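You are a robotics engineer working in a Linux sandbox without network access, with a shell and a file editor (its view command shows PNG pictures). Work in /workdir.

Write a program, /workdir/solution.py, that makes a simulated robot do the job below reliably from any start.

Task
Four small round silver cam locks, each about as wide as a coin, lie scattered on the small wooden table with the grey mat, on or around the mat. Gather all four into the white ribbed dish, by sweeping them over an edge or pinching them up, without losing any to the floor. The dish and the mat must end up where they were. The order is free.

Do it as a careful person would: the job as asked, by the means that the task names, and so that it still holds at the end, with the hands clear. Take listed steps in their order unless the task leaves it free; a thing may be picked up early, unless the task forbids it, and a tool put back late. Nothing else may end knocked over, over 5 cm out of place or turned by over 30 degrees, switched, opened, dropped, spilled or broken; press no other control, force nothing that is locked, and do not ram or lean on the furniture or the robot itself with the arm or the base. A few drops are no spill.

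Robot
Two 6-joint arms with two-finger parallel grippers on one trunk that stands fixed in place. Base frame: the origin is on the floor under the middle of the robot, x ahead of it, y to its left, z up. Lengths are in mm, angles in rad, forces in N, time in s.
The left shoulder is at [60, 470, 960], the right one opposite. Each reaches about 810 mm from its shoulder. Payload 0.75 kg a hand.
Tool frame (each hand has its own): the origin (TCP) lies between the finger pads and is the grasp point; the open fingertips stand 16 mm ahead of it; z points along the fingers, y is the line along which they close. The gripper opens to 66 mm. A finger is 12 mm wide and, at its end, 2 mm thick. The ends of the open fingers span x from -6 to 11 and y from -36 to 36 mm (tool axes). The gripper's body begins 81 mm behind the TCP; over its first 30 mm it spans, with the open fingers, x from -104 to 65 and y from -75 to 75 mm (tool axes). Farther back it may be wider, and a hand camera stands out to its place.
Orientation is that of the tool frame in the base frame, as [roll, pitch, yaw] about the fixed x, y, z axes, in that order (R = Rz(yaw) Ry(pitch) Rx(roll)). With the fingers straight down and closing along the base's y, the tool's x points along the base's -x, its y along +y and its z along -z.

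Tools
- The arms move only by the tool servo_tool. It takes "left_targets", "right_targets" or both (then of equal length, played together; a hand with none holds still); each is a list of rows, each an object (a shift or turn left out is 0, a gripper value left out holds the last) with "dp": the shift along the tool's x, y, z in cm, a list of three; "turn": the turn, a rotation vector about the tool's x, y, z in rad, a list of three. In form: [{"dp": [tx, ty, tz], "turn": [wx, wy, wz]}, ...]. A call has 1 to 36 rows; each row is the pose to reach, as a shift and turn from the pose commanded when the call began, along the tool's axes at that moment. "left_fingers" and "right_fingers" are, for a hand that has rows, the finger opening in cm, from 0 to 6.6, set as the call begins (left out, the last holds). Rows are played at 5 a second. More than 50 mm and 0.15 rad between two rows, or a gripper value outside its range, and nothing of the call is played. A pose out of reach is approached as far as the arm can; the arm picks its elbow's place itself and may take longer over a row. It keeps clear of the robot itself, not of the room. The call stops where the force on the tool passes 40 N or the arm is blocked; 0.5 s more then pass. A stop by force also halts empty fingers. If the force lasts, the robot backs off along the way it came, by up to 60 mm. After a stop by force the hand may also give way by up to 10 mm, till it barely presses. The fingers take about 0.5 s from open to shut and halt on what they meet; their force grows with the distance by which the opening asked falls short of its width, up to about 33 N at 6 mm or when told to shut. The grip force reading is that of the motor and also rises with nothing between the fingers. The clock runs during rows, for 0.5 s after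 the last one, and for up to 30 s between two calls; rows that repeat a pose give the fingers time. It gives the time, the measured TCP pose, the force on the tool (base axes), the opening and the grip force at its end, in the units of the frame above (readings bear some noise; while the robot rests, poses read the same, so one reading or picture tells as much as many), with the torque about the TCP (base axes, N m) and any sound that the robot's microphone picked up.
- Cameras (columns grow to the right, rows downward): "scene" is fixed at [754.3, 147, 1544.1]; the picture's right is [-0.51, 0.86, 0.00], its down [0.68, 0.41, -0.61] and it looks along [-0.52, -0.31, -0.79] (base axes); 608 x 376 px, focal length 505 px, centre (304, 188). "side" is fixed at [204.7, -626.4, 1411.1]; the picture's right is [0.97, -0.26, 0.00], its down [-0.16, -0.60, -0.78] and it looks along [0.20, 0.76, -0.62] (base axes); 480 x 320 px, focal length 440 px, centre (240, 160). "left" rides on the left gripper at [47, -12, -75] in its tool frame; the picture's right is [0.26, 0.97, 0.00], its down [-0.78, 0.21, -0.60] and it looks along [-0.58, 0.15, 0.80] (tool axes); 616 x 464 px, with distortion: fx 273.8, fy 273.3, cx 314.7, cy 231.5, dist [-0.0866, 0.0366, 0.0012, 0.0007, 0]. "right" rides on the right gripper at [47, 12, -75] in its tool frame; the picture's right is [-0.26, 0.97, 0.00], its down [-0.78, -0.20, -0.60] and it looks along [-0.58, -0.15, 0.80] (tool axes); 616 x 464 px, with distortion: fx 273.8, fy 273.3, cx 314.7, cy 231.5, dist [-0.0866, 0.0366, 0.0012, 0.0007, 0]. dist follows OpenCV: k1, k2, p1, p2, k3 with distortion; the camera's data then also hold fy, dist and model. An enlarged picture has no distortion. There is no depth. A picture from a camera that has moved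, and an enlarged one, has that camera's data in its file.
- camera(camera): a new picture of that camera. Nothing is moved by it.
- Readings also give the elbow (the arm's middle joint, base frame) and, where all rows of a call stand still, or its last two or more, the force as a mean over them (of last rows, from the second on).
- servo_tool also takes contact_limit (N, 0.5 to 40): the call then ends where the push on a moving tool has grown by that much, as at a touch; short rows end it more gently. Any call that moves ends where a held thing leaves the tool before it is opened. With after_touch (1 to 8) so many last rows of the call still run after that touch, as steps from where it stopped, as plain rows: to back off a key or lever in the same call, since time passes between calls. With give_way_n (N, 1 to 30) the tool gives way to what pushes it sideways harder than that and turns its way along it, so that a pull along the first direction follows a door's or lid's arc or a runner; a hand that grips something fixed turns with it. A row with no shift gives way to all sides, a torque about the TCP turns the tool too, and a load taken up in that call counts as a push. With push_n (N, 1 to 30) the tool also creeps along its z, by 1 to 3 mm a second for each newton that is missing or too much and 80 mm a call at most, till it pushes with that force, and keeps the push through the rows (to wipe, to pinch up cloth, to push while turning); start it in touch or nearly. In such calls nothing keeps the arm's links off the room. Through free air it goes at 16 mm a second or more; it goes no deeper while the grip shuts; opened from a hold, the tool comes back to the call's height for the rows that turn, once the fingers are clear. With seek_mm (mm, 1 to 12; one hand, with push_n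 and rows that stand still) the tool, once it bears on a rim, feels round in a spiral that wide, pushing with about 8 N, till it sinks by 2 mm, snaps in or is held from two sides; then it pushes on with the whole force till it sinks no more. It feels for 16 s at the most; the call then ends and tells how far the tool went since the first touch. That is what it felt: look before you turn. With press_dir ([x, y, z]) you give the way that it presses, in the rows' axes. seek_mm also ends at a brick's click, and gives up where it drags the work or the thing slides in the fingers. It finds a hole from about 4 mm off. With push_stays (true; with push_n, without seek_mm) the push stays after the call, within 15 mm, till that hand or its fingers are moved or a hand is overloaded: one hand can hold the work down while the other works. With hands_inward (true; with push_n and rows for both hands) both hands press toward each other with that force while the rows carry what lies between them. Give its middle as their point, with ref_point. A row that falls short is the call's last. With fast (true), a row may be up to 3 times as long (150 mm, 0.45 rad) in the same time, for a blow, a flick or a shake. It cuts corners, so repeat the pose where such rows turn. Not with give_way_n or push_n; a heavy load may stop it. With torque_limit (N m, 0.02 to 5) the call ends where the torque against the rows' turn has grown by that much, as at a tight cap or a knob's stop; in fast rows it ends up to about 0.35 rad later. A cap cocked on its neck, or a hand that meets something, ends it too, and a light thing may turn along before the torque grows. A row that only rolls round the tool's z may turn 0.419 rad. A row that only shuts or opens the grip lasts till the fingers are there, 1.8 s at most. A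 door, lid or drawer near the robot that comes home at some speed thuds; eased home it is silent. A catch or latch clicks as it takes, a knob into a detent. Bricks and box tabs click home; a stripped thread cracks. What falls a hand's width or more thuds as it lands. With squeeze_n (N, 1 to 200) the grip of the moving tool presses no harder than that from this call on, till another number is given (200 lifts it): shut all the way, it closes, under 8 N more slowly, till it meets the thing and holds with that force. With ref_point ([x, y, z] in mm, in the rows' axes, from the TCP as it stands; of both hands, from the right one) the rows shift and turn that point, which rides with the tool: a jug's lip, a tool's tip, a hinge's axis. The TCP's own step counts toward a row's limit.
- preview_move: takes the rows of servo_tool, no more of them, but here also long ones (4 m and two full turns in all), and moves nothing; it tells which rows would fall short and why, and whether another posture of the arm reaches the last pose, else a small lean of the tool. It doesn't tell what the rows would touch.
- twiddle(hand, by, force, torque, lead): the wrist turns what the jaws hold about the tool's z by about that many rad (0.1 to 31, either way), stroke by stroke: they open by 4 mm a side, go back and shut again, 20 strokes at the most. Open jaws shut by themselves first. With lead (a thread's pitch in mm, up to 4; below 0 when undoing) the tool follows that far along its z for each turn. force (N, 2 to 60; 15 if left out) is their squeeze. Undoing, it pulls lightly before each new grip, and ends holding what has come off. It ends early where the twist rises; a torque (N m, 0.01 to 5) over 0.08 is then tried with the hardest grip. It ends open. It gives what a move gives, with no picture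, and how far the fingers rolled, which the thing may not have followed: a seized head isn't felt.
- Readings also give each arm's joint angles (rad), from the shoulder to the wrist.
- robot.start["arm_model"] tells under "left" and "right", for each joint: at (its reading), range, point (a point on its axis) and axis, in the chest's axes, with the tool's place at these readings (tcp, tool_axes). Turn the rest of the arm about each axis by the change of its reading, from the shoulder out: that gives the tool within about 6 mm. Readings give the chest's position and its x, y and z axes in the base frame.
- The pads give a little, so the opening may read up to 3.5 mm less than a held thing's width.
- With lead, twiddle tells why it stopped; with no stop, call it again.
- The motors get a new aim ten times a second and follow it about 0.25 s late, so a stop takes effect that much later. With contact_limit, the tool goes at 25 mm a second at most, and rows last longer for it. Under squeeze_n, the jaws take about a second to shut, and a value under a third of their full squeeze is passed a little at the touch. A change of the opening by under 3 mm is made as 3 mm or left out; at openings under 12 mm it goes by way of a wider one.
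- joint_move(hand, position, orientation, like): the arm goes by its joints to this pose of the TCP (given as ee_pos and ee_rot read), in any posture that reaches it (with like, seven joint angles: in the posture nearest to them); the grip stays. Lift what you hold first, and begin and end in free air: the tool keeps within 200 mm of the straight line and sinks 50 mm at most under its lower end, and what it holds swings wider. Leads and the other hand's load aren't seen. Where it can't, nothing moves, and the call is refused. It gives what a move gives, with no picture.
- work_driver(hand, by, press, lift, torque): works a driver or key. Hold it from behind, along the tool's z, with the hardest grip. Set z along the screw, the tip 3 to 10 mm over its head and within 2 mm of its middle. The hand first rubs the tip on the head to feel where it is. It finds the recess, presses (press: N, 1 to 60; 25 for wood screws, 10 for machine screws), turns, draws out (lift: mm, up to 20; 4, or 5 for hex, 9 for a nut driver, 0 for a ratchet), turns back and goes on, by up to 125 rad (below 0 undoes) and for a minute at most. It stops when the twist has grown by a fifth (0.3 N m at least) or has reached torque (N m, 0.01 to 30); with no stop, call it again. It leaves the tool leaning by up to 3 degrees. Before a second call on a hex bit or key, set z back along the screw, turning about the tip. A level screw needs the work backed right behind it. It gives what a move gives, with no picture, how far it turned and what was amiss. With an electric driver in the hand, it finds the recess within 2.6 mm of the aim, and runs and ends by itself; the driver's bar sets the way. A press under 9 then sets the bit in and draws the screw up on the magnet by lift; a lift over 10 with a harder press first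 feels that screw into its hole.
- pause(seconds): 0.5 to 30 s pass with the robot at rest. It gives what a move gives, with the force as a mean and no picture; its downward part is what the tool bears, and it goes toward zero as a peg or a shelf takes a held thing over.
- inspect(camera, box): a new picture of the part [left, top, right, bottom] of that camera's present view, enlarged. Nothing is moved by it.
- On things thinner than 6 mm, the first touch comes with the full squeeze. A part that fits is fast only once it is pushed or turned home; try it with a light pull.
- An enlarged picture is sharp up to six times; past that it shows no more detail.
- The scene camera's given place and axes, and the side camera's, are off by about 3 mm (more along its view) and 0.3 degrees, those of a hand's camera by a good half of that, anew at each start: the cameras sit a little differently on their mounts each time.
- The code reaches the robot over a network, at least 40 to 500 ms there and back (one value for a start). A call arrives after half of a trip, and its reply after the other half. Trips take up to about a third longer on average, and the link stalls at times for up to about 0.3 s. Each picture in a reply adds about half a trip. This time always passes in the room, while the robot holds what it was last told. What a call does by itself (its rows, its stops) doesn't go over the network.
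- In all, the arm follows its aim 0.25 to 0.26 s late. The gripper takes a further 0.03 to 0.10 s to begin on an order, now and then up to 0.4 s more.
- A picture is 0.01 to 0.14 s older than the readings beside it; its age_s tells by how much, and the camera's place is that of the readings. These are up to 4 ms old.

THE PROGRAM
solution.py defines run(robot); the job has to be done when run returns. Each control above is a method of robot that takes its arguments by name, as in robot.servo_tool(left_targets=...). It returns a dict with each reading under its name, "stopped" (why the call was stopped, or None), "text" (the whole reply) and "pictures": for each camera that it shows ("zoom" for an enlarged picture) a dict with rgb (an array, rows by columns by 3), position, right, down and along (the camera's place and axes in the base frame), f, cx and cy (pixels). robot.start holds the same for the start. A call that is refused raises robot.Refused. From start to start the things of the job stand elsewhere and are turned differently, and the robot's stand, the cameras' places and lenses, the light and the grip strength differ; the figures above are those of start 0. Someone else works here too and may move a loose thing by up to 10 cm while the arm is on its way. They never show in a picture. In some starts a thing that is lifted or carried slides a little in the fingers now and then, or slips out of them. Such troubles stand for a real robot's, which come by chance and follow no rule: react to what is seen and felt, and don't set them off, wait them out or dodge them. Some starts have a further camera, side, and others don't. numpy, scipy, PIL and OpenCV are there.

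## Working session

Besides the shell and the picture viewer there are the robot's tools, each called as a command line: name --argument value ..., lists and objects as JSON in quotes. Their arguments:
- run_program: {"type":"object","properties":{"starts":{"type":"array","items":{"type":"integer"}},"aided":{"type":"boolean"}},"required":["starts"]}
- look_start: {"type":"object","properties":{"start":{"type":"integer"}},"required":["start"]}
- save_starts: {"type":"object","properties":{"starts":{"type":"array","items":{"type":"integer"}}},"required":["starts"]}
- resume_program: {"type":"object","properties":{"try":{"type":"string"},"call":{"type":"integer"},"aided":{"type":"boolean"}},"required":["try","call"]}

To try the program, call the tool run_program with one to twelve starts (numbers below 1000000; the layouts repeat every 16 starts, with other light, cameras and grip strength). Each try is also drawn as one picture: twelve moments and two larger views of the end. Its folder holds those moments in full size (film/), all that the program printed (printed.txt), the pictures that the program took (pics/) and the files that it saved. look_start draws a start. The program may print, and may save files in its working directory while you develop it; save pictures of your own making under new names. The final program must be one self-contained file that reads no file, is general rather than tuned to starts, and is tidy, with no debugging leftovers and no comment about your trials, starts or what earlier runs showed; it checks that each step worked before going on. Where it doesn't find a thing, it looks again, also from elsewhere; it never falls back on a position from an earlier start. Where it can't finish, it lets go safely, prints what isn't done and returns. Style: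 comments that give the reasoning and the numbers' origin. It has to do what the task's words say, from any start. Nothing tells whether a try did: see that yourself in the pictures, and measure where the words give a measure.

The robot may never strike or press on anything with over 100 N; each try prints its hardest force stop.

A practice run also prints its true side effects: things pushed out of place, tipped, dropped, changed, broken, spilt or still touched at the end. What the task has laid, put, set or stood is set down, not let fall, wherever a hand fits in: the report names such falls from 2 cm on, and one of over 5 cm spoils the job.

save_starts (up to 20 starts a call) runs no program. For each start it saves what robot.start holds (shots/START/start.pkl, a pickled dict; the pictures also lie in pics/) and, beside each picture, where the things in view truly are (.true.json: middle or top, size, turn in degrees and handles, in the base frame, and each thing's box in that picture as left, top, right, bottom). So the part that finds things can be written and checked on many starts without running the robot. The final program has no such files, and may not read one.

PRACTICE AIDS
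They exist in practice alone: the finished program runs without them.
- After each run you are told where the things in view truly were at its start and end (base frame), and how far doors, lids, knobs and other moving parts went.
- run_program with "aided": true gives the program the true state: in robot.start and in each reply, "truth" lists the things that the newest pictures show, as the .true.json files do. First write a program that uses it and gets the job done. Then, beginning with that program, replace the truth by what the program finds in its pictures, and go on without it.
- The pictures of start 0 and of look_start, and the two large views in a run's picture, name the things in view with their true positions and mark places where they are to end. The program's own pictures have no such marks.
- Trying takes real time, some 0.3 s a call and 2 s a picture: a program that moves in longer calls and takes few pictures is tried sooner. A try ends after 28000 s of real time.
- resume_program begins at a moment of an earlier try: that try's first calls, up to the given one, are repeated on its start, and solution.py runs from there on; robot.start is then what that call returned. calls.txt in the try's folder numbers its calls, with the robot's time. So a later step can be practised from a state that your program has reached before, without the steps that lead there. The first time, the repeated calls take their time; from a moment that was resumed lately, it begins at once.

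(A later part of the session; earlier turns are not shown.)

```bash
cd /workdir && grep -v "stops so far" runs/009_start8/printed.txt | cut -c1-260 | head -130
```

```text
[1] t3.2 l to [ 250.  235. 1050.] miss rtz [-3.2 -0.6  5.5] rot 1.4 q4 1.92 F [14.  1.  8.] w 66.0 lead [ -1 -11   4   5  -3  -5]
[3] t7.2 r to [ 250. -235. 1050.] miss rtz [-3.1  0.3  5.9] rot 1.5 q4 1.92 F [13.  1.  6.] w 66.0 lead [ -1 -10   4  -1  -2  -2]
   # dish 0.98 [568.7 -20.  821.5]
   # locks [(array([545., 114., 791.]), np.float64(0.62)), (array([637., 113., 791.]), np.float64(0.67)), (array([505., 175., 791.]), np.float64(0.73)), (array([596., 175., 791.]), np.float64(0.69))]
   # chosen left [504.5 174.5 790.5] 10.00
[10] t16.0 l to [500. 178. 869.] miss rtz [-2.9  1.4 -8.6] rot 1.2 q4 1.37 F [-21.  -0.  -2.] w 32.0 lead [  0  -7 -11  -4   1  12]
      truth [(510.0, 165.0, 794.0, 0), (550.0, 105.0, 794.0, 0), (600.0, 165.0, 794.0, 0), (640.0, 105.0, 794.0, 0)]
   # lock 0.65 [511.2 162.7 793.9] [  6.7 -11.9   3.4] [0.  0.1 1. ]
[12] t18.3 l to [512. 162. 831.] miss rtz [-1.4  1.4 -4. ] rot 0.7 q4 1.30 F [-19.   0.   3.] w 32.0 lead [  4  -7 -12  -1  -7   0]
   # lock 0.74 [511.6 164.5 793.1] [ 0.4  1.9 -0.8] [0.  0.1 1. ]
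[14] t20.1 l to [513. 164. 818.] miss rtz [-3.9 -1.7 -4.9] rot 0.4 q4 1.33 F [ 6. -0.  5.] w 32.0 lead [-5 -4 -7  5  4 -6]
[15] t21.7 l to [513. 164. 818.] miss rtz [-0.7  0.2 -0.8] rot 0.4 q4 1.30 F [-22.  -0.   2.] w 32.0 lead [-2 -8 -8  3 -6  0]
[16] t23.6 l to [513. 164. 805.] miss rtz [-1.1  0.5  3.1] rot 0.4 q4 1.31 F [-5. -1.  9.] w 32.0 lead [ -2   1   2  -5 -13   2]
[17] t25.2 l to [513. 164. 801.] miss rtz [0.5 0.3 6.3] rot 0.4 q4 1.31 F [ 1.  1. 13.] w 32.0 lead [  2   7   2   3 -10   1]
   # lock 0.71 [512.6 166.1 793.4] [1.  1.6 0.3] [-0.  0.  1.]
   # miss 0.55 2.89
[20] t30.1 l to [512. 159. 856.] miss rtz [-1.9  2.1 -8.2] rot 0.6 q4 1.28 F [-1. -1. -9.] w 13.6 lead [ -2 -48 -19   1   8  -4]
[21] t31.7 l to [512. 159. 856.] miss rtz [-0.2 -0.6 -3.3] rot 0.5 q4 1.27 F [-2.  0. -9.] w 13.6 lead [  4 -52 -11  -1   0  -2]
[22] t35.8 l to [577. -28. 858.] miss rtz [-2.2 -0.6 -4.2] rot 0.7 q4 0.81 F [-23.   1.   3.] w 13.6 lead [  3  -4 -22  -5  -1   3]
      truth [(550.0, 105.0, 794.0, 0), (573.0, -35.0, 838.0, 34), (600.0, 165.0, 794.0, 0), (640.0, 105.0, 794.0, 0)]
   # rim 0.28 [575.2 -11.9 827.4] 30.38
   # dish 0.83 [569.5 -10.8 828.4]
[27] t37.7 l to [578. -19. 858.] miss rtz [-2.5  0.5 -6.6] rot 0.8 q4 0.88 F [34. -0. -6.] w 13.6 lead [ -3 -52 -10   5   0  -1]
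      truth [(550.0, 105.0, 794.0, 0), (574.0, -25.0, 835.0, 34), (600.0, 165.0, 794.0, 0), (640.0, 105.0, 794.0, 0)]
   # rim 0.33 [575.9 -10.7 827.1] 27.01
   # dish 0.83 [569.7 -11.  829. ]
[32] t39.7 l to [578. -19. 858.] miss rtz [-0.3  0.6 -0.6] rot 0.2 q4 0.86 F [ 3. -1. -8.] w 13.6 lead [ -2 -52 -16   0  -3   2]
      truth [(550.0, 105.0, 794.0, 0), (576.0, -27.0, 841.0, 35), (600.0, 165.0, 794.0, 0), (640.0, 105.0, 794.0, 0)]
   # rim 0.30 [575.1 -11.9 828.1] 27.13
   # dish 0.81 [569.6 -11.  828.8]
the dish is not where it was seen
[37] t41.8 l to [578. -19. 868.] miss rtz [-0.1  0.5 -1.9] rot 0.0 q4 0.86 F [-3. -0. -9.] w 13.6 lead [ -1 -54 -19  -2   4   4]
[38] t46.8 l to [ 250.  235. 1050.] miss rtz [-1.3  0.4 10.2] rot 1.9 q4 1.91 F [14.  1.  4.] w 13.6 lead [  6 -26   2  -1   2   5]
   # dish 0.95 [569.2 -10.6 827.8]
   # locks [(array([546., 113., 791.]), np.float64(0.6)), (array([637., 113., 791.]), np.float64(0.7)), (array([596., 175., 791.]), np.float64(0.69)), (array([ 417., -127.,  791.]), np.float64(0.5)), (array([ 417., -171.,  791.]), np.float64(0.49)), (array([59
   # chosen left [545.7 113.2 790.5] 13.00
TEXT ['heard: thud, thud, thud, thud'] None
[50] t57.2 l to [539. 118. 869.] miss rtz [ 1.2 -0.7 -0.1] rot 0.1 q4 0.98 F [-28.   0.  -2.] w 31.6 lead [ -4 -11  -5  -1  -6   1]
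      truth [(287.0, 218.0, 6.0, 0), (550.0, 105.0, 794.0, 0), (600.0, 165.0, 794.0, 0), (640.0, 105.0, 794.0, 0)]
   # lock 0.61 [553.2 100.1 789.7] [  7.5 -13.   -0.8] [ 0. -0.  1.]
[52] t59.6 l to [553. 101. 828.] miss rtz [-2.4  0.  -1.1] rot 0.6 q4 0.95 F [-25.   1.   2.] w 31.6 lead [  4  -7 -14  -1  -7   1]
   # lock 0.74 [552.8 104.8 793.4] [-0.4  4.7  3.7] [0.  0.1 1. ]
[54] t61.4 l to [552. 105. 818.] miss rtz [-0.1  1.1 -1.8] rot 0.2 q4 0.98 F [10. -1.  4.] w 31.6 lead [-2 -9 -6  1 -1 -1]
[55] t63.2 l to [552. 105. 805.] miss rtz [1.8 1.5 3.9] rot 0.4 q4 0.98 F [ 5. -1.  7.] w 31.6 lead [-2 -5  1  2 -5 -1]
[56] t65.0 l to [552. 105. 801.] miss rtz [2.6 1.5 7.3] rot 0.7 q4 0.98 F [16.  1. 13.] w 31.2 lead [ 5  1  1  2 -6 -2]
   # lock 0.78 [553.5 106.3 794.5] [0.7 1.5 1.2] [-0.   0.1  1. ]
   # miss 2.97 2.25
[59] t69.7 l to [551. 100. 856.] miss rtz [ 0.   1.5 -0.2] rot 0.4 q4 0.95 F [-3. -1. -9.] w 13.6 lead [ -2 -48 -24  -1   9   2]
[60] t72.8 l to [578. -19. 858.] miss rtz [ 0.4 -0.3  1.8] rot 0.3 q4 0.86 F [-25.   1.   3.] w 13.6 lead [  4  -5 -20  -7  -1   8]
      truth [(287.0, 218.0, 6.0, 0), (576.0, -28.0, 840.0, 30), (600.0, 165.0, 794.0, 0), (640.0, 105.0, 794.0, 0)]
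   # rim 0.34 [575.2 -12.1 829.5] 25.84
   # dish 0.83 [569.6 -11.  828.8]
[65] t74.7 l to [578. -20. 858.] miss rtz [ 0.  -0.2  0.6] rot 0.1 q4 0.85 F [-30.   1.   2.] w 13.6 lead [  3  -6 -17  -3   0   6]
      truth [(576.0, -28.0, 838.0, 29), (600.0, 165.0, 794.0, 0), (640.0, 105.0, 794.0, 0)]
   # rim 0.30 [574.9 -11.7 828.1] 26.14
   # dish 0.82 [569.5 -10.9 828.7]
[70] t76.7 l to [578. -20. 858.] miss rtz [-0.6 -0.3 -2.9] rot 0.2 q4 0.86 F [6. 0. 4.] w 13.6 lead [ 2 -9 -8  0  1  3]
      truth [(575.0, -27.0, 835.0, 29), (600.0, 165.0, 794.0, 0), (640.0, 105.0, 794.0, 0)]
   # rim 0.51 [573.5  -7.5 832.2] 26.10
[72] t78.6 l to [582. -16. 845.] miss rtz [-0.4  0.3 -0.7] rot 0.4 q4 0.85 F [-30.  -1.   4.] w 13.6 lead [ -2  -8 -14   0  -8   4]
[73] t80.0 l to [582. -16. 843.] miss rtz [0.1 0.8 1. ] rot 0.2 q4 0.85 F [-4. -0.  4.] w 13.6 lead [ -1  -8  -2  -4 -12  10]
[74] t82.0 l to [582. -16. 831.] miss rtz [ 0.7 -0.5  1.2] rot 0.2 q4 0.85 F [-2.  1.  5.] w 13.6 lead [  2 -10   7   2 -20   0]
   # release [ 12.2 -12.8 -13.7] 13.54
[76] t85.9 l to [582. -17. 868.] miss rtz [-0.4 -0.6 -5. ] rot 0.7 q4 0.83 F [-2.  0. -8.] w 19.6 lead [  2 -61  -6   0  -8  -3]
[77] t88.1 l to [539.  35. 915.] miss rtz [ 1.9 -0.1  3.2] rot 0.8 q4 0.96 F [27. -1. -2.] w 65.6 lead [ -2 -52  -2  -4   4   1]
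      truth [(599.0, -18.0, 795.0, 90), (600.0, 165.0, 794.0, 0), (640.0, 105.0, 794.0, 0)]
   # inside 0.44 [[ 27.1  -2.5 -29.6]]
[79] t92.8 l to [ 250.  235. 1050.] miss rtz [ 0.9 -0.1 10. ] rot 2.3 q4 1.90 F [14.  1.  4.] w 65.6 lead [  3 -31   4  -4   4   1]
   # dish 0.95 [569.2 -10.6 827.8]
   # locks [(array([637., 113., 791.]), np.float64(0.7)), (array([596., 175., 791.]), np.float64(0.67)), (array([ 417., -138.,  791.]), np.float64(0.52)), (array([ 417., -172.,  791.]), np.float64(0.5)), (array([599., 161., 791.]), np.float64(0.68))]
   # chosen right [ 416.9 -137.9  790.5] 10.00
[91] t102.3 r to [ 415. -143.  869.] miss rtz [-2.6  0.3 -7.6] rot 1.1 q4 1.59 F [-15.   0.   1.] w 32.0 lead [ -5  -7 -10   9  -8  -8]
      truth [(287.0, 218.0, 6.0, 0), (599.0, -18.0, 795.0, 90), (600.0, 165.0, 794.0, 0), (640.0, 105.0, 794.0, 0)]
the lock is not where it was seen
[93] t106.3 r to [ 250. -235. 1050.] miss rtz [-2.2 -1.8  2.1] rot 0.4 q4 1.92 F [ 3. -1. -9.] w 32.0 lead [  9 -27 -13  -4  -1  14]
   # dish 0.95 [568.6 -19.7 821.6]
   # locks [(array([637., 113., 791.]), np.float64(0.69)), (array([596., 175., 791.]), np.float64(0.68)), (array([ 418., -170.,  791.]), np.float64(0.51)), (array([ 418., -138.,  791.]), np.float64(0.51)), (array([598., 161., 791.]), np.float64(0.7))]
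   # chosen right [ 417.7 -170.5  790.5] 10.00
[105] t116.0 r to [ 417. -176.  869.] miss rtz [-0.5  0.3 -2.2] rot 0.2 q4 1.67 F [-15.   2.   2.] w 32.0 lead [ -4  -2 -16   5   1  -7]
the lock is not where it was seen
[107] t119.8 r to [ 250. -235. 1050.] miss rtz [-1.4 -0.6  3. ] rot 0.5 q4 1.91 F [ 2. -2. -9.] w 32.0 lead [  4 -27 -14  -3   1   5]
   # dish 0.95 [568.6 -20.2 821. ]
   # locks [(array([637., 113., 791.]), np.float64(0.69)), (array([596., 175., 791.]), np.float64(0.65)), (array([ 418., -170.,  791.]), np.float64(0.51)), (array([ 419., -137.,  791.]), np.float64(0.5)), (array([599., 161., 791.]), np.float64(0.68))]
   # chosen left [637.  113.4 790.5] 34.00
[119] t131.2 l to [613. 129. 870.] miss rtz [1.  0.1 0. ] rot 0.3 q4 1.11 F [-23.  -1.   1.] w 32.0 lead [ -2 -10  -7  -6  -5   6]
      truth [(599.0, -18.0, 795.0, 90), (600.0, 165.0, 794.0, 0), (640.0, 105.0, 794.0, 0)]
   # lock 0.67 [645.  107.  796.5] [ 8.  -6.4  6. ] [0.  0.1 1. ]
[121] t133.6 l to [639. 111. 835.] miss rtz [-1.1  0.1 -1.5] rot 0.4 q4 0.96 F [-26.  -0.   4.] w 32.0 lead [  2 -10  -8   0 -12   1]
   # lock 0.75 [645.1 109.3 796.5] [0.1 2.3 0. ] [-0.   0.1  1. ]
[123] t135.6 l to [639. 113. 822.] miss rtz [ 1.3 -0.4  1.5] rot 0.2 q4 0.97 F [-6. -1.  4.] w 32.0 lead [ -2 -12   5  -4 -14   2]
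[124] t137.6 l to [639. 113. 809.] miss rtz [ 0.9 -0.   1.9] rot 0.2 q4 0.98 F [-2. -1.  5.] w 32.0 lead [ -2 -10   4  -6 -13   4]
[125] t139.1 l to [639. 113. 807.] miss rtz [1.3 0.3 3.5] rot 0.6 q4 0.98 F [-5.  0.  6.] w 32.0 lead [ -1  -7   3  -5 -10   2]
   # lock 0.71 [645.6 111.9 797.3] [0.5 2.6 0.8] [-0.   0.1  1. ]
   # miss 2.23 0.78
[127] t141.0 l to [639. 116. 823.] miss rtz [ 0.7 -1.2 -0.7] rot 0.3 q4 0.98 F [19. -1. -8.] w 32.0 lead [ -4 -57   1   6   3 -11]
[128] t143.0 l to [639. 116. 810.] miss rtz [1.5 0.4 2.8] rot 0.6 q4 0.99 F [ 3. -1.  6.] w 32.0 lead [-3 -8 -1  5 -5 -9]
[129] t144.6 l to [639. 116. 807.] miss rtz [0.7 0.4 3.7] rot 0.3 q4 0.99 F [-1. -1.  5.] w 32.0 lead [-3 -5 -1  1  0 -4]
   # lock 0.72 [646.8 111.3 797.2] [ 1.2 -0.6 -0.2] [-0.   0.1  1. ]
   # miss -0.64 1.05
[132] t149.7 l to [640. 115. 856.] miss rtz [-0.8  0.5 -1.2] rot 0.1 q4 0.98 F [ 6.  0. -8.] w 13.6 lead [ -2 -54 -16  -1   6   6]
[133] t153.2 l to [574. -26. 855.] miss rtz [ 0.7 -0.7  1.9] rot 0.7 q4 0.85 F [-29.   0.   3.] w 13.6 lead [  2  -7 -18  -1  -3  -4]
      truth [(575.0, -38.0, 841.0, 9), (599.0, -18.0, 795.0, 90), (601.0, 165.0, 794.0, 0)]
   # rim 0.38 [574.9 -11.1 829.1] 30.90
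[135] t155.3 l to [580. -17. 847.] miss rtz [-0.4  0.4 -1.6] rot 0.3 q4 0.87 F [ 9. -1.  5.] w 13.6 lead [ -4 -10  -2  14  -4 -17]
[136] t156.7 l to [580. -17. 842.] miss rtz [-0.6  0.8 -0.3] rot 0.3 q4 0.88 F [-3. -0.  5.] w 13.6 lead [ -3  -8  -3  18  -7 -20]
[137] t158.4 l to [580. -17. 830.] miss rtz [-0.4 -0.5 -0.6] rot 0.6 q4 0.88 F [-4. -1.  4.] w 13.6 lead [ -1  -9   0 -11 -11   9]
   # release [ 11.2 -12.2 -12.1] 16.68
[139] t162.4 l to [580. -16. 868.] miss rtz [-0.3  0.3 -0.5] rot 0.3 q4 0.86 F [ 5.  0. -9.] w 19.6 lead [  0 -53 -22   2  10   2]
[140] t164.6 l to [532.  32. 910.] miss rtz [-0.5 -1.1  0.9] rot 0.4 q4 1.12 F [27. -1. -3.] w 66.0 lead [  1 -54   3  -8  -2   9]
      truth [(579.0, -27.0, 796.0, 90), (599.0, -18.0, 795.0, 90), (601.0, 165.0, 794.0, 0)]
   # inside 0.47 [[ 28.   -3.1 -30. ]
 [  7.6 -11.7 -28.4]]
[142] t169.3 l to [ 250.  235. 1050.] miss rtz [-3.3  0.6  7.5] rot 1.5 q4 1.92 F [14.  0.  5.] w 66.0 lead [  8 -25  -4  -4   8  10]
   # dish 0.98 [568.6 -20.4 820.9]
   # locks [(array([596., 175., 791.]), np.float64(0.66)), (array([ 417., -170.,  791.]), np.float64(0.54)), (array([ 417., -138.,  791.]), np.float64(0.51)), (array([599., 161., 791.]), np.float64(0.71))]
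   # chosen left [596.1 174.9 790.5] 25.00
[154] t179.9 l to [592. 195. 870.] miss rtz [ 0.4 -0.5  3.6] rot 0.9 q4 1.00 F [-27.  -5.   0.] w 32.0 lead [ -3  -3 -21   7   7  -2]
   # lock 0.65 [606.5 157.7 798.2] [ 10.4 -17.2   7.7] [0. 0. 1.]
[156] t183.3 l to [591. 166. 870.] miss rtz [ 0.5 -0.9  0.9] rot 0.3 q4 1.09 F [-22.   2.  -0.] w 32.0 lead [  1  -7 -13  -2   0   6]
[157] t185.2 l to [604. 159. 837.] miss rtz [ 0.4 -0.8 -0. ] rot 0.2 q4 1.01 F [-25.   0.   2.] w 32.0 lead [  1  -9  -9   2 -12  -1]
   # lock 0.76 [603.1 165.8 794.1] [-3.4  8.1 -4.1] [0.  0.1 1. ]
[159] t187.4 l to [601. 167. 820.] miss rtz [ 1.7 -1.4  1.4] rot 0.5 q4 1.08 F [30. -0. -5.] w 32.0 lead [ -4 -55   5   4  -9  -9]
[160] t188.8 l to [601. 167. 820.] miss rtz [ 0.3 -0.   0.8] rot 0.3 q4 1.09 F [29. -1. -6.] w 32.0 lead [ -2 -52   0  -5  -5  -4]
[161] t190.8 l to [601. 167. 807.] miss rtz [1.6 0.5 3.2] rot 0.6 q4 1.09 F [-2. -0.  7.] w 32.0 lead [ 2 -3  0 -2 -4  4]
[162] t192.3 l to [601. 167. 803.] miss rtz [1.7 0.5 6.2] rot 0.6 q4 1.09 F [-16.   1.   7.] w 32.0 lead [ 2  1  0 -2 -4  4]
   # lock 0.74 [603.9 168.6 795.8] [0.8 2.8 1.7] [-0.   0.1  1. ]
   # miss 2.38 1.40
[164] t194.3 l to [602. 170. 821.] miss rtz [-0.4  0.1  0.5] rot 0.2 q4 1.09 F [-4. -1. -9.] w 32.0 lead [ -3 -52 -12   3   0  -3]
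[165] t196.3 l to [602. 170. 808.] miss rtz [0.3 2.2 1.5] rot 0.4 q4 1.10 F [5. 0. 7.] w 32.0 lead [-1 -4 -4  3 -4 -3]
   # lock 0.71 [604.3 168.2 795.8] [ 0.4 -0.4 -0. ] [-0.   0.1  1. ]
```

```bash
cd /workdir && grep -v "stops so far" runs/009_start8/printed.txt | cut -c1-260 | sed -n 130,175p; echo ======; grep -v "stops so far" runs/009_start5/printed.txt | cut -c1-230 | head -120; ls runs/009_start3/pics | head -30
```

```text
   # lock 0.71 [604.3 168.2 795.8] [ 0.4 -0.4 -0. ] [-0.   0.1  1. ]
   # miss -0.29 1.53
[168] t201.0 l to [602. 170. 856.] miss rtz [-1.1  1.  -1.9] rot 0.4 q4 1.07 F [ -2.  -2. -10.] w 13.6 lead [  0 -54 -15  -7   0   6]
[169] t205.0 l to [573. -13. 856.] miss rtz [ 1.3 -0.9  1.3] rot 0.4 q4 0.90 F [-28.   4.   3.] w 13.6 lead [  1  -9 -10   0  -5  -1]
      truth [(577.0, -24.0, 846.0, 28), (579.0, -27.0, 796.0, 90), (599.0, -18.0, 795.0, 90)]
   # rim 0.31 [574.1 -11.1 825.6] 37.43
   # dish 0.85 [569.4 -10.7 828.2]
[174] t207.8 l to [580. -17. 855.] miss rtz [-1.   0.2 -1.6] rot 0.4 q4 0.87 F [-31.  -1.   1.] w 13.6 lead [ -4  -8 -18  15   2 -18]
      truth [(579.0, -27.0, 796.0, 90), (579.0, -27.0, 838.0, 23), (599.0, -18.0, 795.0, 90)]
   # rim 0.33 [574.8 -10.9 830. ] 35.42
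   # dish 0.82 [569.7 -11.1 829.1]
[179] t209.8 l to [580. -18. 855.] miss rtz [-0.9 -0.  -1.1] rot 0.4 q4 0.86 F [-22.  -0.   2.] w 13.6 lead [ -3  -7 -20   4   1  -2]
      truth [(579.0, -28.0, 839.0, 23), (579.0, -27.0, 796.0, 90), (599.0, -18.0, 795.0, 90)]
   # rim 0.34 [574.7 -11.6 829.9] 35.68
   # dish 0.82 [569.8 -11.2 829.3]
the dish is not where it was seen
[184] t211.9 l to [579. -17. 868.] miss rtz [ 0.2  0.7 -1.4] rot 0.4 q4 0.85 F [ -1.   0. -10.] w 13.6 lead [  0 -56 -17  -8   3   5]
[185] t216.9 l to [ 250.  235. 1050.] miss rtz [-1.8  0.4  8.1] rot 1.6 q4 1.91 F [14.  0.  4.] w 13.6 lead [  3 -30   2  -2   4   5]
   # dish 0.94 [568.6 -19.8 821.5]
   # locks [(array([ 418., -137.,  791.]), np.float64(0.52)), (array([ 417., -170.,  791.]), np.float64(0.5))]
   # chosen right [ 418.2 -137.5  790.5] 10.00
[201] t226.5 r to [ 416. -143.  869.] miss rtz [-1.2  0.2 -0.5] rot 0.3 q4 1.58 F [-16.   1.   2.] w 32.0 lead [ -4  -1 -16   6  -3 -10]
      truth [(255.0, 240.0, 1037.0, 14), (287.0, 218.0, 6.0, 0), (579.0, -27.0, 796.0, 90), (599.0, -18.0, 795.0, 90)]
the lock is not where it was seen
[203] t230.4 r to [ 250. -235. 1050.] miss rtz [-0.4 -0.5  3.1] rot 0.8 q4 1.91 F [ 2. -1. -9.] w 32.0 lead [  3 -27 -16  -3   6   6]
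   # dish 0.93 [568.6 -20.1 821.1]
   # locks [(array([ 418., -127.,  791.]), np.float64(0.5)), (array([ 418., -170.,  791.]), np.float64(0.5))]
   # chosen right [ 417.7 -170.3  790.5] 13.00
[219] t240.2 r to [ 409. -169.  869.] miss rtz [-0.4 -1.  -0. ] rot 0.2 q4 1.68 F [-16.  -1.   2.] w 32.0 lead [ -1  -1 -15  -7  -4   9]
      truth [(255.0, 241.0, 1036.0, 14), (579.0, -27.0, 796.0, 90), (599.0, -18.0, 795.0, 90)]
   # lock 0.72 [ 412.6 -153.6  763.5] [ -5.2  16.7 -27. ] [ 0.1  1.  -0. ]
[221] t245.7 r to [ 411. -162.  869.] miss rtz [ 1.1 -0.1 -1.1] rot 0.3 q4 1.68 F [-8.  2.  2.] w 32.0 lead [  0  -7 -10   0   1  -1]
[222] t248.3 r to [ 413. -153.  801.] miss rtz [-5.  -0.2 -2.8] rot 0.6 q4 1.72 F [ 1. -0.  5.] w 32.0 lead [ 5 -2 -5 -4 -1  5]
      truth [(255.0, 241.0, 1035.0, 14), (579.0, -27.0, 796.0, 90), (599.0, -18.0, 795.0, 90)]
the lock is not where it was seen
[224] t251.5 r to [ 409. -157.  868.] miss rtz [-0.8  0.8 -3. ] rot 0.5 q4 1.67 F [ 1. -0. -9.] w 32.0 lead [  3 -45 -11  -3  -1   2]
[225] t254.9 r to [ 250. -235. 1050.] miss rtz [-1.7 -0.6  3.8] rot 0.9 q4 1.92 F [ 3. -3. -7.] w 32.0 lead [  5 -25 -16  -3   3   6]
   # dish 0.94 [568.6 -20.  821.2]
   # locks [(array([ 418., -138.,  791.]), np.float64(0.5)), (array([ 417., -170.,  791.]), np.float64(0.49))]
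   # chosen right [ 417.7 -137.9  790.5] 34.00
[241] t265.7 r to [ 390. -129.  870.] miss rtz [ 0.7  1.1 -0.9] rot 0.4 q4 1.71 F [-14.  -5.   1.] w 32.0 lead [  3  -4 -13  -3   7   4]
      truth [(255.0, 241.0, 1034.0, 14), (579.0, -27.0, 796.0, 90), (599.0, -18.0, 795.0, 90)]
the lock is not where it was seen
[243] t269.9 r to [ 250. -235. 1050.] miss rtz [-1.8 -0.8  4.2] rot 0.7 q4 1.91 F [ 2.  2. -9.] w 32.0 lead [  0 -28 -12   1   1  -2]
   # dish 0.93 [569.2 -10.6 827.8]
   # locks [(array([ 417., -138.,  791.]), np.float64(0.51)), (array([ 417., -170.,  791.]), np.float64(0.49))]
======
[1] t3.2 l to [ 250.  235. 1050.] miss rtz [-3.  -0.7  4.9] rot 1.3 q4 1.92 F [13.  0.  6.] w 65.9 lead [  0 -12   3   2  -2  -2]
[3] t7.6 r to [ 250. -235. 1050.] miss rtz [-2.9 -0.   6.2] rot 1.7 q4 1.92 F [14.  2.  6.] w 65.9 lead [-2 -8  3  2  1  1]
   # dish 0.97 [567.9 -10.8 821.5]
   # locks [(array([548., 110., 790.]), np.float64(0.79)), (array([507., 170., 790.]), np.float64(0.77)), (array([420., 105., 790.]), np.float64(0.5)), (array([638., 110., 790.]), np.float64(0.65)), (array([598., 170., 790.]), np.
   # chosen left [507.  170.4 790.5] 10.00
[12] t18.8 l to [502. 174. 869.] miss rtz [-4.   1.  -9.3] rot 1.4 q4 1.35 F [-17.  -1.   2.] w 32.0 lead [ -2  -6 -15   2   0   5]
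      truth [(550.0, 109.0, 794.0, 0), (563.0, 195.0, 794.0, 0), (600.0, 169.0, 794.0, 0), (640.0, 109.0, 794.0, 0)]
the lock is not where it was seen
[14] t23.2 l to [ 250.  235. 1050.] miss rtz [-3.3 -0.3  0.2] rot 0.3 q4 1.93 F [10.  2.  2.] w 32.0 lead [  1 -24  -1   0   4   3]
   # dish 0.97 [567.7 -10.9 821.1]
   # locks [(array([548., 110., 790.]), np.float64(0.79)), (array([421., 123., 790.]), np.float64(0.48)), (array([638., 110., 790.]), np.float64(0.66)), (array([598., 170., 790.]), np.float64(0.78)), (array([573., 203., 790.]), np
   # chosen left [572.9 203.  790.5] 10.00
[23] t34.5 l to [568. 206. 869.] miss rtz [-0.8  1.3 -3.8] rot 0.4 q4 1.08 F [-23.  -1.  -1.] w 32.0 lead [  0  -7 -12  -3   0   6]
      truth [(550.0, 109.0, 794.0, 0), (575.0, 202.0, 794.0, 0), (600.0, 169.0, 794.0, 0), (640.0, 109.0, 794.0, 0)]
   # lock 0.75 [573.1 206.3 793.8] [0.2 3.3 3.3] [0. 0. 1.]
[25] t37.3 l to [574. 206. 831.] miss rtz [-4.  -0.4 -4.6] rot 0.9 q4 1.09 F [ 0. -1.  5.] w 32.0 lead [ -2  -6   2   0 -11   1]
   # lock 0.78 [574.  207.2 794. ] [0.9 0.9 0.2] [0. 0. 1.]
[27] t39.4 l to [575. 207. 818.] miss rtz [ 0.4 -0.9 -0.9] rot 0.1 q4 1.09 F [-20.  -1.   3.] w 32.0 lead [ -3  -8 -12   3  -7  -7]
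[28] t41.5 l to [575. 207. 805.] miss rtz [-1.  -0.3  0.4] rot 0.2 q4 1.10 F [ 2. -1.  9.] w 32.0 lead [-2 -3  1 -1 -8 -2]
   # lock 0.78 [574.6 207.6 794.5] [0.5 0.4 0.5] [0. 0. 1.]
   # miss -1.29 -0.15
[31] t46.8 l to [573. 204. 853.] miss rtz [-1.7  2.5 -7.6] rot 0.8 q4 1.06 F [-2. -0. -8.] w 13.7 lead [ -3 -49 -16   2   3  -1]
[32] t48.5 l to [573. 204. 853.] miss rtz [ 0.2 -1.1 -1.5] rot 0.5 q4 1.05 F [ 4.  0. -7.] w 13.7 lead [  3 -50  -9  -4   0   2]
[33] t52.9 l to [575. -19. 854.] miss rtz [-0.7 -0.7 -2.5] rot 0.2 q4 0.89 F [-25.   0.   4.] w 13.7 lead [  1  -8 -17   7  -2  -7]
      truth [(550.0, 109.0, 794.0, 0), (575.0, -31.0, 846.0, 35), (600.0, 169.0, 794.0, 0), (640.0, 109.0, 794.0, 0)]
   # rim 0.63 [575.1  -1.2 822. ] 31.50
[35] t55.4 l to [583.  -9. 842.] miss rtz [-2.1  0.3 -5.8] rot 0.7 q4 0.91 F [ 3. -1.  4.] w 13.7 lead [ -2 -11  -2   2  -3  -3]
[36] t57.1 l to [583.  -9. 842.] miss rtz [-0.   1.  -2.2] rot 0.2 q4 0.90 F [10. -0. -6.] w 13.7 lead [ -2 -52 -14   6  -3  -6]
[37] t58.9 l to [583.  -9. 832.] miss rtz [-1.5  0.7 -1.5] rot 0.6 q4 0.91 F [-4.  0.  4.] w 13.7 lead [ -2 -10   1   9 -14  -9]
[38] t60.8 l to [583.  -9. 820.] miss rtz [-0.7  0.5 -2.7] rot 0.1 q4 0.92 F [ 6. -1.  4.] w 13.7 lead [ -1 -11  -8   6  -1  -7]
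   # release [ 11.9 -11.1 -13.5] 13.35
[40] t65.8 l to [582.  -8. 867.] miss rtz [ 0.  -0.6 -0.8] rot 0.4 q4 0.89 F [-0. -0. -8.] w 19.8 lead [ -1 -53  -8  -6  -6   6]
[41] t68.0 l to [537.  34. 915.] miss rtz [ 0.7  1.  -0.3] rot 0.5 q4 0.97 F [28. -0. -2.] w 65.9 lead [ -2 -51  -5   4   7  -3]
      truth [(550.0, 109.0, 794.0, 0), (590.0, -26.0, 794.0, 0), (600.0, 169.0, 794.0, 0), (640.0, 109.0, 794.0, 0)]
   # inside 0.83 [[ 17.3 -16.1 -28.9]]
[43] t72.9 l to [ 250.  235. 1050.] miss rtz [-2.1  0.8  8.1] rot 2.1 q4 1.92 F [12.  1.  4.] w 65.9 lead [  4 -20  -5  -1   7   3]
   # dish 1.00 [568.6  -8.7 822.2]
   # locks [(array([548., 111., 790.]), np.float64(0.78)), (array([638., 110., 790.]), np.float64(0.65)), (array([598., 170., 790.]), np.float64(0.79)), (array([441., 344., 790.]), np.float64(0.5))]
   # chosen left [547.8 110.7 790.5] 16.00
[52] t83.5 l to [538. 118. 869.] miss rtz [-0.1  0.1  0.3] rot 0.4 q4 1.08 F [-22.  -0.  -1.] w 32.0 lead [ -2  -4 -22  -1   9   3]
   # lock 0.83 [548.7 116.1 793.5] [0.9 5.4 3. ] [-0.  0.  1.]
[54] t86.3 l to [549. 116. 831.] miss rtz [ 0.5 -0.6  1.3] rot 0.4 q4 0.96 F [-26.  -0.   1.] w 32.0 lead [ -3  -3 -20   7   9  -4]
   # lock 0.80 [550.3 116.  792.6] [ 1.6 -0.1 -0.9] [0. 0. 1.]
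[56] t89.0 l to [550. 116. 817.] miss rtz [ 5.4 -0.7  4.2] rot 1.2 q4 0.94 F [ 5. -0.  5.] w 32.0 lead [-2 -7 -1  1 -5  1]
[57] t90.8 l to [550. 116. 817.] miss rtz [-2.5  0.1 -0.8] rot 0.5 q4 0.97 F [29. -1. -4.] w 32.0 lead [ -1 -49  -6  -4   2   6]
[58] t92.3 l to [550. 116. 817.] miss rtz [-1.4  0.9 -2.8] rot 0.3 q4 0.96 F [-21.  -0.   3.] w 32.0 lead [ -1  -8 -14  -3  -4   4]
[59] t94.2 l to [550. 116. 804.] miss rtz [-0.1  1.1  1.6] rot 0.1 q4 0.97 F [-8.  1.  7.] w 32.0 lead [ 3 -4 -4 -3 -8  5]
[60] t95.8 l to [550. 116. 803.] miss rtz [-0.   1.1  3.1] rot 0.1 q4 0.97 F [-18.   1.   8.] w 32.0 lead [  3  -2  -3  -3 -12   5]
   # lock 0.76 [550.4 116.2 794.1] [0.1 0.3 1.4] [0. 0. 1.]
   # miss 0.05 0.12
[63] t101.4 l to [550. 114. 854.] miss rtz [-0.8  0.6 -2.3] rot 0.3 q4 0.91 F [ 0. -1. -8.] w 13.7 lead [ -1 -53 -13  -2   4   4]
[64] t104.9 l to [573. -13. 856.] miss rtz [-0.4  0.7 -1.4] rot 0.2 q4 0.94 F [-24.   0.   4.] w 13.7 lead [  2  -8 -16   2  -3  -2]
      truth [(573.0, -25.0, 848.0, 32), (590.0, -26.0, 794.0, 0), (601.0, 170.0, 794.0, 0), (641.0, 110.0, 794.0, 0)]
   # rim 0.67 [574.9   0.2 821.6] 33.21
[66] t107.1 l to [579.  -4. 844.] miss rtz [-0.  -0.3 -0.7] rot 0.3 q4 0.95 F [ 6. -0.  4.] w 13.7 lead [-2 -9 -2 -2 -5  3]
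[67] t108.8 l to [579.  -4. 834.] miss rtz [ 0.5 -0.2  0.4] rot 0.3 q4 0.95 F [ 3. -1.  4.] w 13.7 lead [ -2 -10   1  -5  -7   1]
[68] t111.0 l to [579.  -4. 822.] miss rtz [0.3 0.7 0.2] rot 0.4 q4 0.96 F [ 2. -0.  4.] w 13.7 lead [  0 -10   2 -17  -7  11]
   # release [  8.6  -7.8 -10.3] 16.71
[70] t115.8 l to [580.  -4. 867.] miss rtz [-0.5  0.6 -2.2] rot 0.5 q4 0.94 F [ 1. -0. -9.] w 19.8 lead [  0 -56 -11   3  -3   1]
[71] t118.0 l to [538.  36. 915.] miss rtz [0.6 0.  1.8] rot 0.2 q4 0.97 F [ 5.  1. -7.] w 65.9 lead [  0 -53 -10   2  -1  -2]
      truth [(582.0, -18.0, 796.0, 90), (593.0, -29.0, 794.0, 0), (601.0, 170.0, 794.0, 0), (641.0, 110.0, 794.0, 0)]
   # inside 0.83 [[ 10.2  -8.  -28.2]
 [ 19.1 -17.5 -27.6]]
[73] t123.0 l to [ 250.  235. 1050.] miss rtz [-1.9 -0.3  9.3] rot 1.8 q4 1.91 F [13.  2.  3.] w 65.9 lead [  2 -27   3   0   0   5]
   # dish 1.00 [568.5  -8.9 821.9]
   # locks [(array([639., 110., 790.]), np.float64(0.67)), (array([599., 171., 790.]), np.float64(0.79)), (array([440., 344., 790.]), np.float64(0.49))]
   # chosen left [598.6 171.  790.5] 16.00
[82] t133.7 l to [588. 177. 869.] miss rtz [-0.3  0.3  0.4] rot 0.2 q4 1.00 F [-24.  -0.  -2.] w 31.7 lead [ -1  -6 -17  -2   3   5]
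   # lock 0.82 [599.  175.2 793.4] [0.4 4.2 2.9] [-0.  0.  1.]
[84] t136.3 l to [598. 176. 831.] miss rtz [ 0.4 -0.2  0.8] rot 0.5 q4 0.97 F [-22.   0.   3.] w 31.7 lead [ -1  -2 -26  -2   7   4]
   # lock 0.81 [600.2 175.8 793.3] [ 1.2  0.5 -0.1] [0. 0. 1.]
[86] t138.6 l to [600. 176. 818.] miss rtz [ 1.3 -0.9  0.9] rot 0.0 q4 0.95 F [-23.  -1.   2.] w 31.7 lead [-3 -9 -9 -1 -6  0]
[87] t140.7 l to [600. 176. 805.] miss rtz [-0.4 -0.3  0.6] rot 0.1 q4 0.98 F [ 5. -1.  7.] w 31.7 lead [-2 -3 -7 -2  1  0]
   # lock 0.74 [600.8 175.9 793.5] [0.7 0.1 0.2] [0. 0. 1.]
   # miss -0.96 0.36
[90] t146.2 l to [598. 174. 855.] miss rtz [0.2 2.6 2.2] rot 0.1 q4 0.93 F [-1. -0. -9.] w 13.7 lead [ -1 -55  -6  -2  -8  -1]
[91] t150.5 l to [565. -22. 856.] miss rtz [-1.7  0.7 -2.9] rot 0.6 q4 0.91 F [-25.  -1.   4.] w 13.7 lead [  3  -7 -14   7  -7  -8]
      truth [(564.0, -34.0, 845.0, 29), (582.0, -18.0, 796.0, 90), (593.0, -29.0, 794.0, 0), (641.0, 110.0, 794.0, 0)]
   # rim 0.62 [575.   -1.9 823.4] 34.78
[93] t152.8 l to [571. -15. 843.] miss rtz [-0.6 -0.4 -1.5] rot 0.6 q4 0.89 F [-24.  -3.   4.] w 13.7 lead [ -1 -12  -3  10 -20 -12]
[94] t154.3 l to [571. -15. 839.] miss rtz [ 0.3  0.9 -0. ] rot 0.4 q4 0.91 F [6. 2. 3.] w 13.7 lead [-1 -9 -6  0 -4  2]
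[95] t156.4 l to [571. -15. 827.] miss rtz [0.3 1.3 1.3] rot 0.3 q4 0.91 F [-7. -1.  5.] w 13.7 lead [-1 -7 -9  5 -3 -5]
   # release [  1.2 -19.3  -5.4] 21.00
[97] t161.1 l to [572. -14. 867.] miss rtz [-0.8  0.9 -2.9] rot 0.5 q4 0.90 F [ 1.  0. -8.] w 19.8 lead [ -1 -55 -14   7   4  -5]
[98] t163.4 l to [538.  36. 915.] miss rtz [ 2.2 -0.2  6.9] rot 1.1 q4 0.97 F [25.  1. -2.] w 65.5 lead [  3 -47  -9  -2   9   3]
      truth [(580.0, -15.0, 794.0, 0), (594.0, -28.0, 794.0, 0), (597.0, 0.0, 795.0, 90), (641.0, 110.0, 794.0, 0)]
   # inside 0.71 [[ 24.8   9.5 -27.6]
 [ 17.2 -13.  -30. ]
 [ 21.5 -18.2 -29.7]]
[100] t168.3 l to [ 250.  235. 1050.] miss rtz [-1.1  0.6 10.5] rot 2.3 q4 1.91 F [12.  1.  4.] w 65.5 lead [  9 -24  -1  -4   7  12]
   # dish 0.98 [568.8  -8.6 822.4]
   # locks [(array([420., 105., 790.]), np.float64(0.47)), (array([639., 111., 790.]), np.float64(0.68))]
   # chosen left [638.9 110.7 790.5] 34.00
[106] t177.5 l to [614. 126. 870.] miss rtz [ 0.9 -1.2  1.8] rot 0.6 q4 1.09 F [-23.  -1.   0.] w 31.7 lead [ -2  -6 -14  -3   0   2]
   # lock 0.77 [641.4 117.5 791.3] [2.6 6.8 0.8] [-0.  0.  1.]
[108] t180.4 l to [636. 121. 830.] miss rtz [-0.   0.1  0.2] rot 0.1 q4 0.95 F [-26.   0.   2.] w 31.7 lead [ -2  -7 -12   3   0  -3]
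   # lock 0.79 [641.9 117.9 792.3] [0.5 0.4 1. ] [-0.  0.  1.]
[110] t182.7 l to [636. 121. 818.] miss rtz [-0.3 -0.1  0.3] rot 0.1 q4 0.96 F [-2. -0.  5.] w 31.7 lead [-3 -6 -5  5 -5 -3]
[111] t184.8 l to [636. 121. 805.] miss rtz [0.4 0.2 0.8] rot 0.1 q4 0.96 F [-5.  0.  6.] w 31.7 lead [-2 -7  0  4 -8  0]
   # lock 0.80 [642.  118.3 792.7] [0.1 0.3 0.5] [-0. -0.  1.]
   # miss 0.51 0.29
[114] t190.3 l to [638. 121. 855.] miss rtz [ 0.4 -0.3  1.9] rot 0.4 q4 0.93 F [ 9. -0. -6.] w 13.7 lead [  0 -51 -15   4   4   1]
[115] t193.9 l to [568.  -8. 855.] miss rtz [-0.1 -1.6 -1.2] rot 0.2 q4 0.87 F [-23.  -1.   2.] w 13.7 lead [  0  -8 -16   1  -2   0]
      truth [(569.0, -23.0, 844.0, 6), (580.0, -15.0, 794.0, 0), (594.0, -28.0, 794.0, 0), (597.0, 0.0, 795.0, 90)]
   # rim 0.57 [574.4  -0.6 822.3] 28.79
[117] t196.4 l to [574.  -0. 844.] miss rtz [-0.5 -0.3 -1. ] rot 0.3 q4 0.89 F [ 0. -0.  4.] w 13.7 lead [ -3 -10  -2   3  -9  -4]
[118] t198.1 l to [574.  -0. 834.] miss rtz [0.1 0.1 0.7] rot 0.2 q4 0.89 F [-0. -1.  5.] w 13.7 lead [ -2 -10   4   2 -15  -3]
[119] t200.3 l to [574.  -0. 822.] miss rtz [-0.1  0.7 -0.2] rot 0.1 q4 0.91 F [-3.  0.  4.] w 13.7 lead [-1 -8 -2  1 -7  0]
   # release [  4.5  -3.4 -12.3] 16.93
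[121] t205.2 l to [575.   0. 867.] miss rtz [ 0.4 -1.3  0.7] rot 0.4 q4 0.87 F [ 7. -0. -7.] w 19.8 lead [ -1 -55  -7  -7  -5   5]
[122] t207.3 l to [538.  36. 915.] miss rtz [0.1 1.2 1.6] rot 0.5 q4 0.98 F [21. -0. -3.] w 65.9 lead [ -2 -47  -9   0  10  -1]
      truth [(577.0, -15.0, 806.0, 0), (579.0, -15.0, 794.0, 0), (594.0, -28.0, 794.0, 0), (597.0, 0.0, 795.0, 90)]
   # inside 0.83 [[ 25.4   9.1 -28.3]
 [ 22.2 -18.7 -30. ]]
[124] t212.3 l to [ 250.  235. 1050.] miss rtz [-3.1  1.5  8.4] rot 2.0 q4 1.92 F [13.  1.  5.] w 65.9 lead [  2 -20  -5   2   5   4]
   # dish 0.99 [568.6  -8.9 822. ]
   # locks [(array([440., 344., 790.]), np.float64(0.48))]
   # chosen left [439.8 344.4 790.5] 10.00
[140] t225.6 l to [434. 344. 869.] miss rtz [2.1 0.1 2.4] rot 0.9 q4 1.99 F [-7. -1.  2.] w 31.7 lead [ -2  -3 -12  -3   0   6]
   # lock 0.73 [408.9 331.2 760.5] [-31.  -13.2 -30. ] [0. 1. 0.]
000_left.json
000_left.png
000_right.json
000_right.png
000_scene.json
000_scene.png
000_side.json
000_side.png
006_scene.json
006_scene.png
007_side.json
007_side.png
008_zoom.json
008_zoom.png
009_zoom.json
009_zoom.png
012_zoom.json
012_zoom.png
015_scene.json
015_scene.png
016_side.json
016_side.png
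017_zoom.json
017_zoom.png
018_zoom.json
018_zoom.png
021_zoom.json
021_zoom.png
025_scene.json
025_scene.png
```

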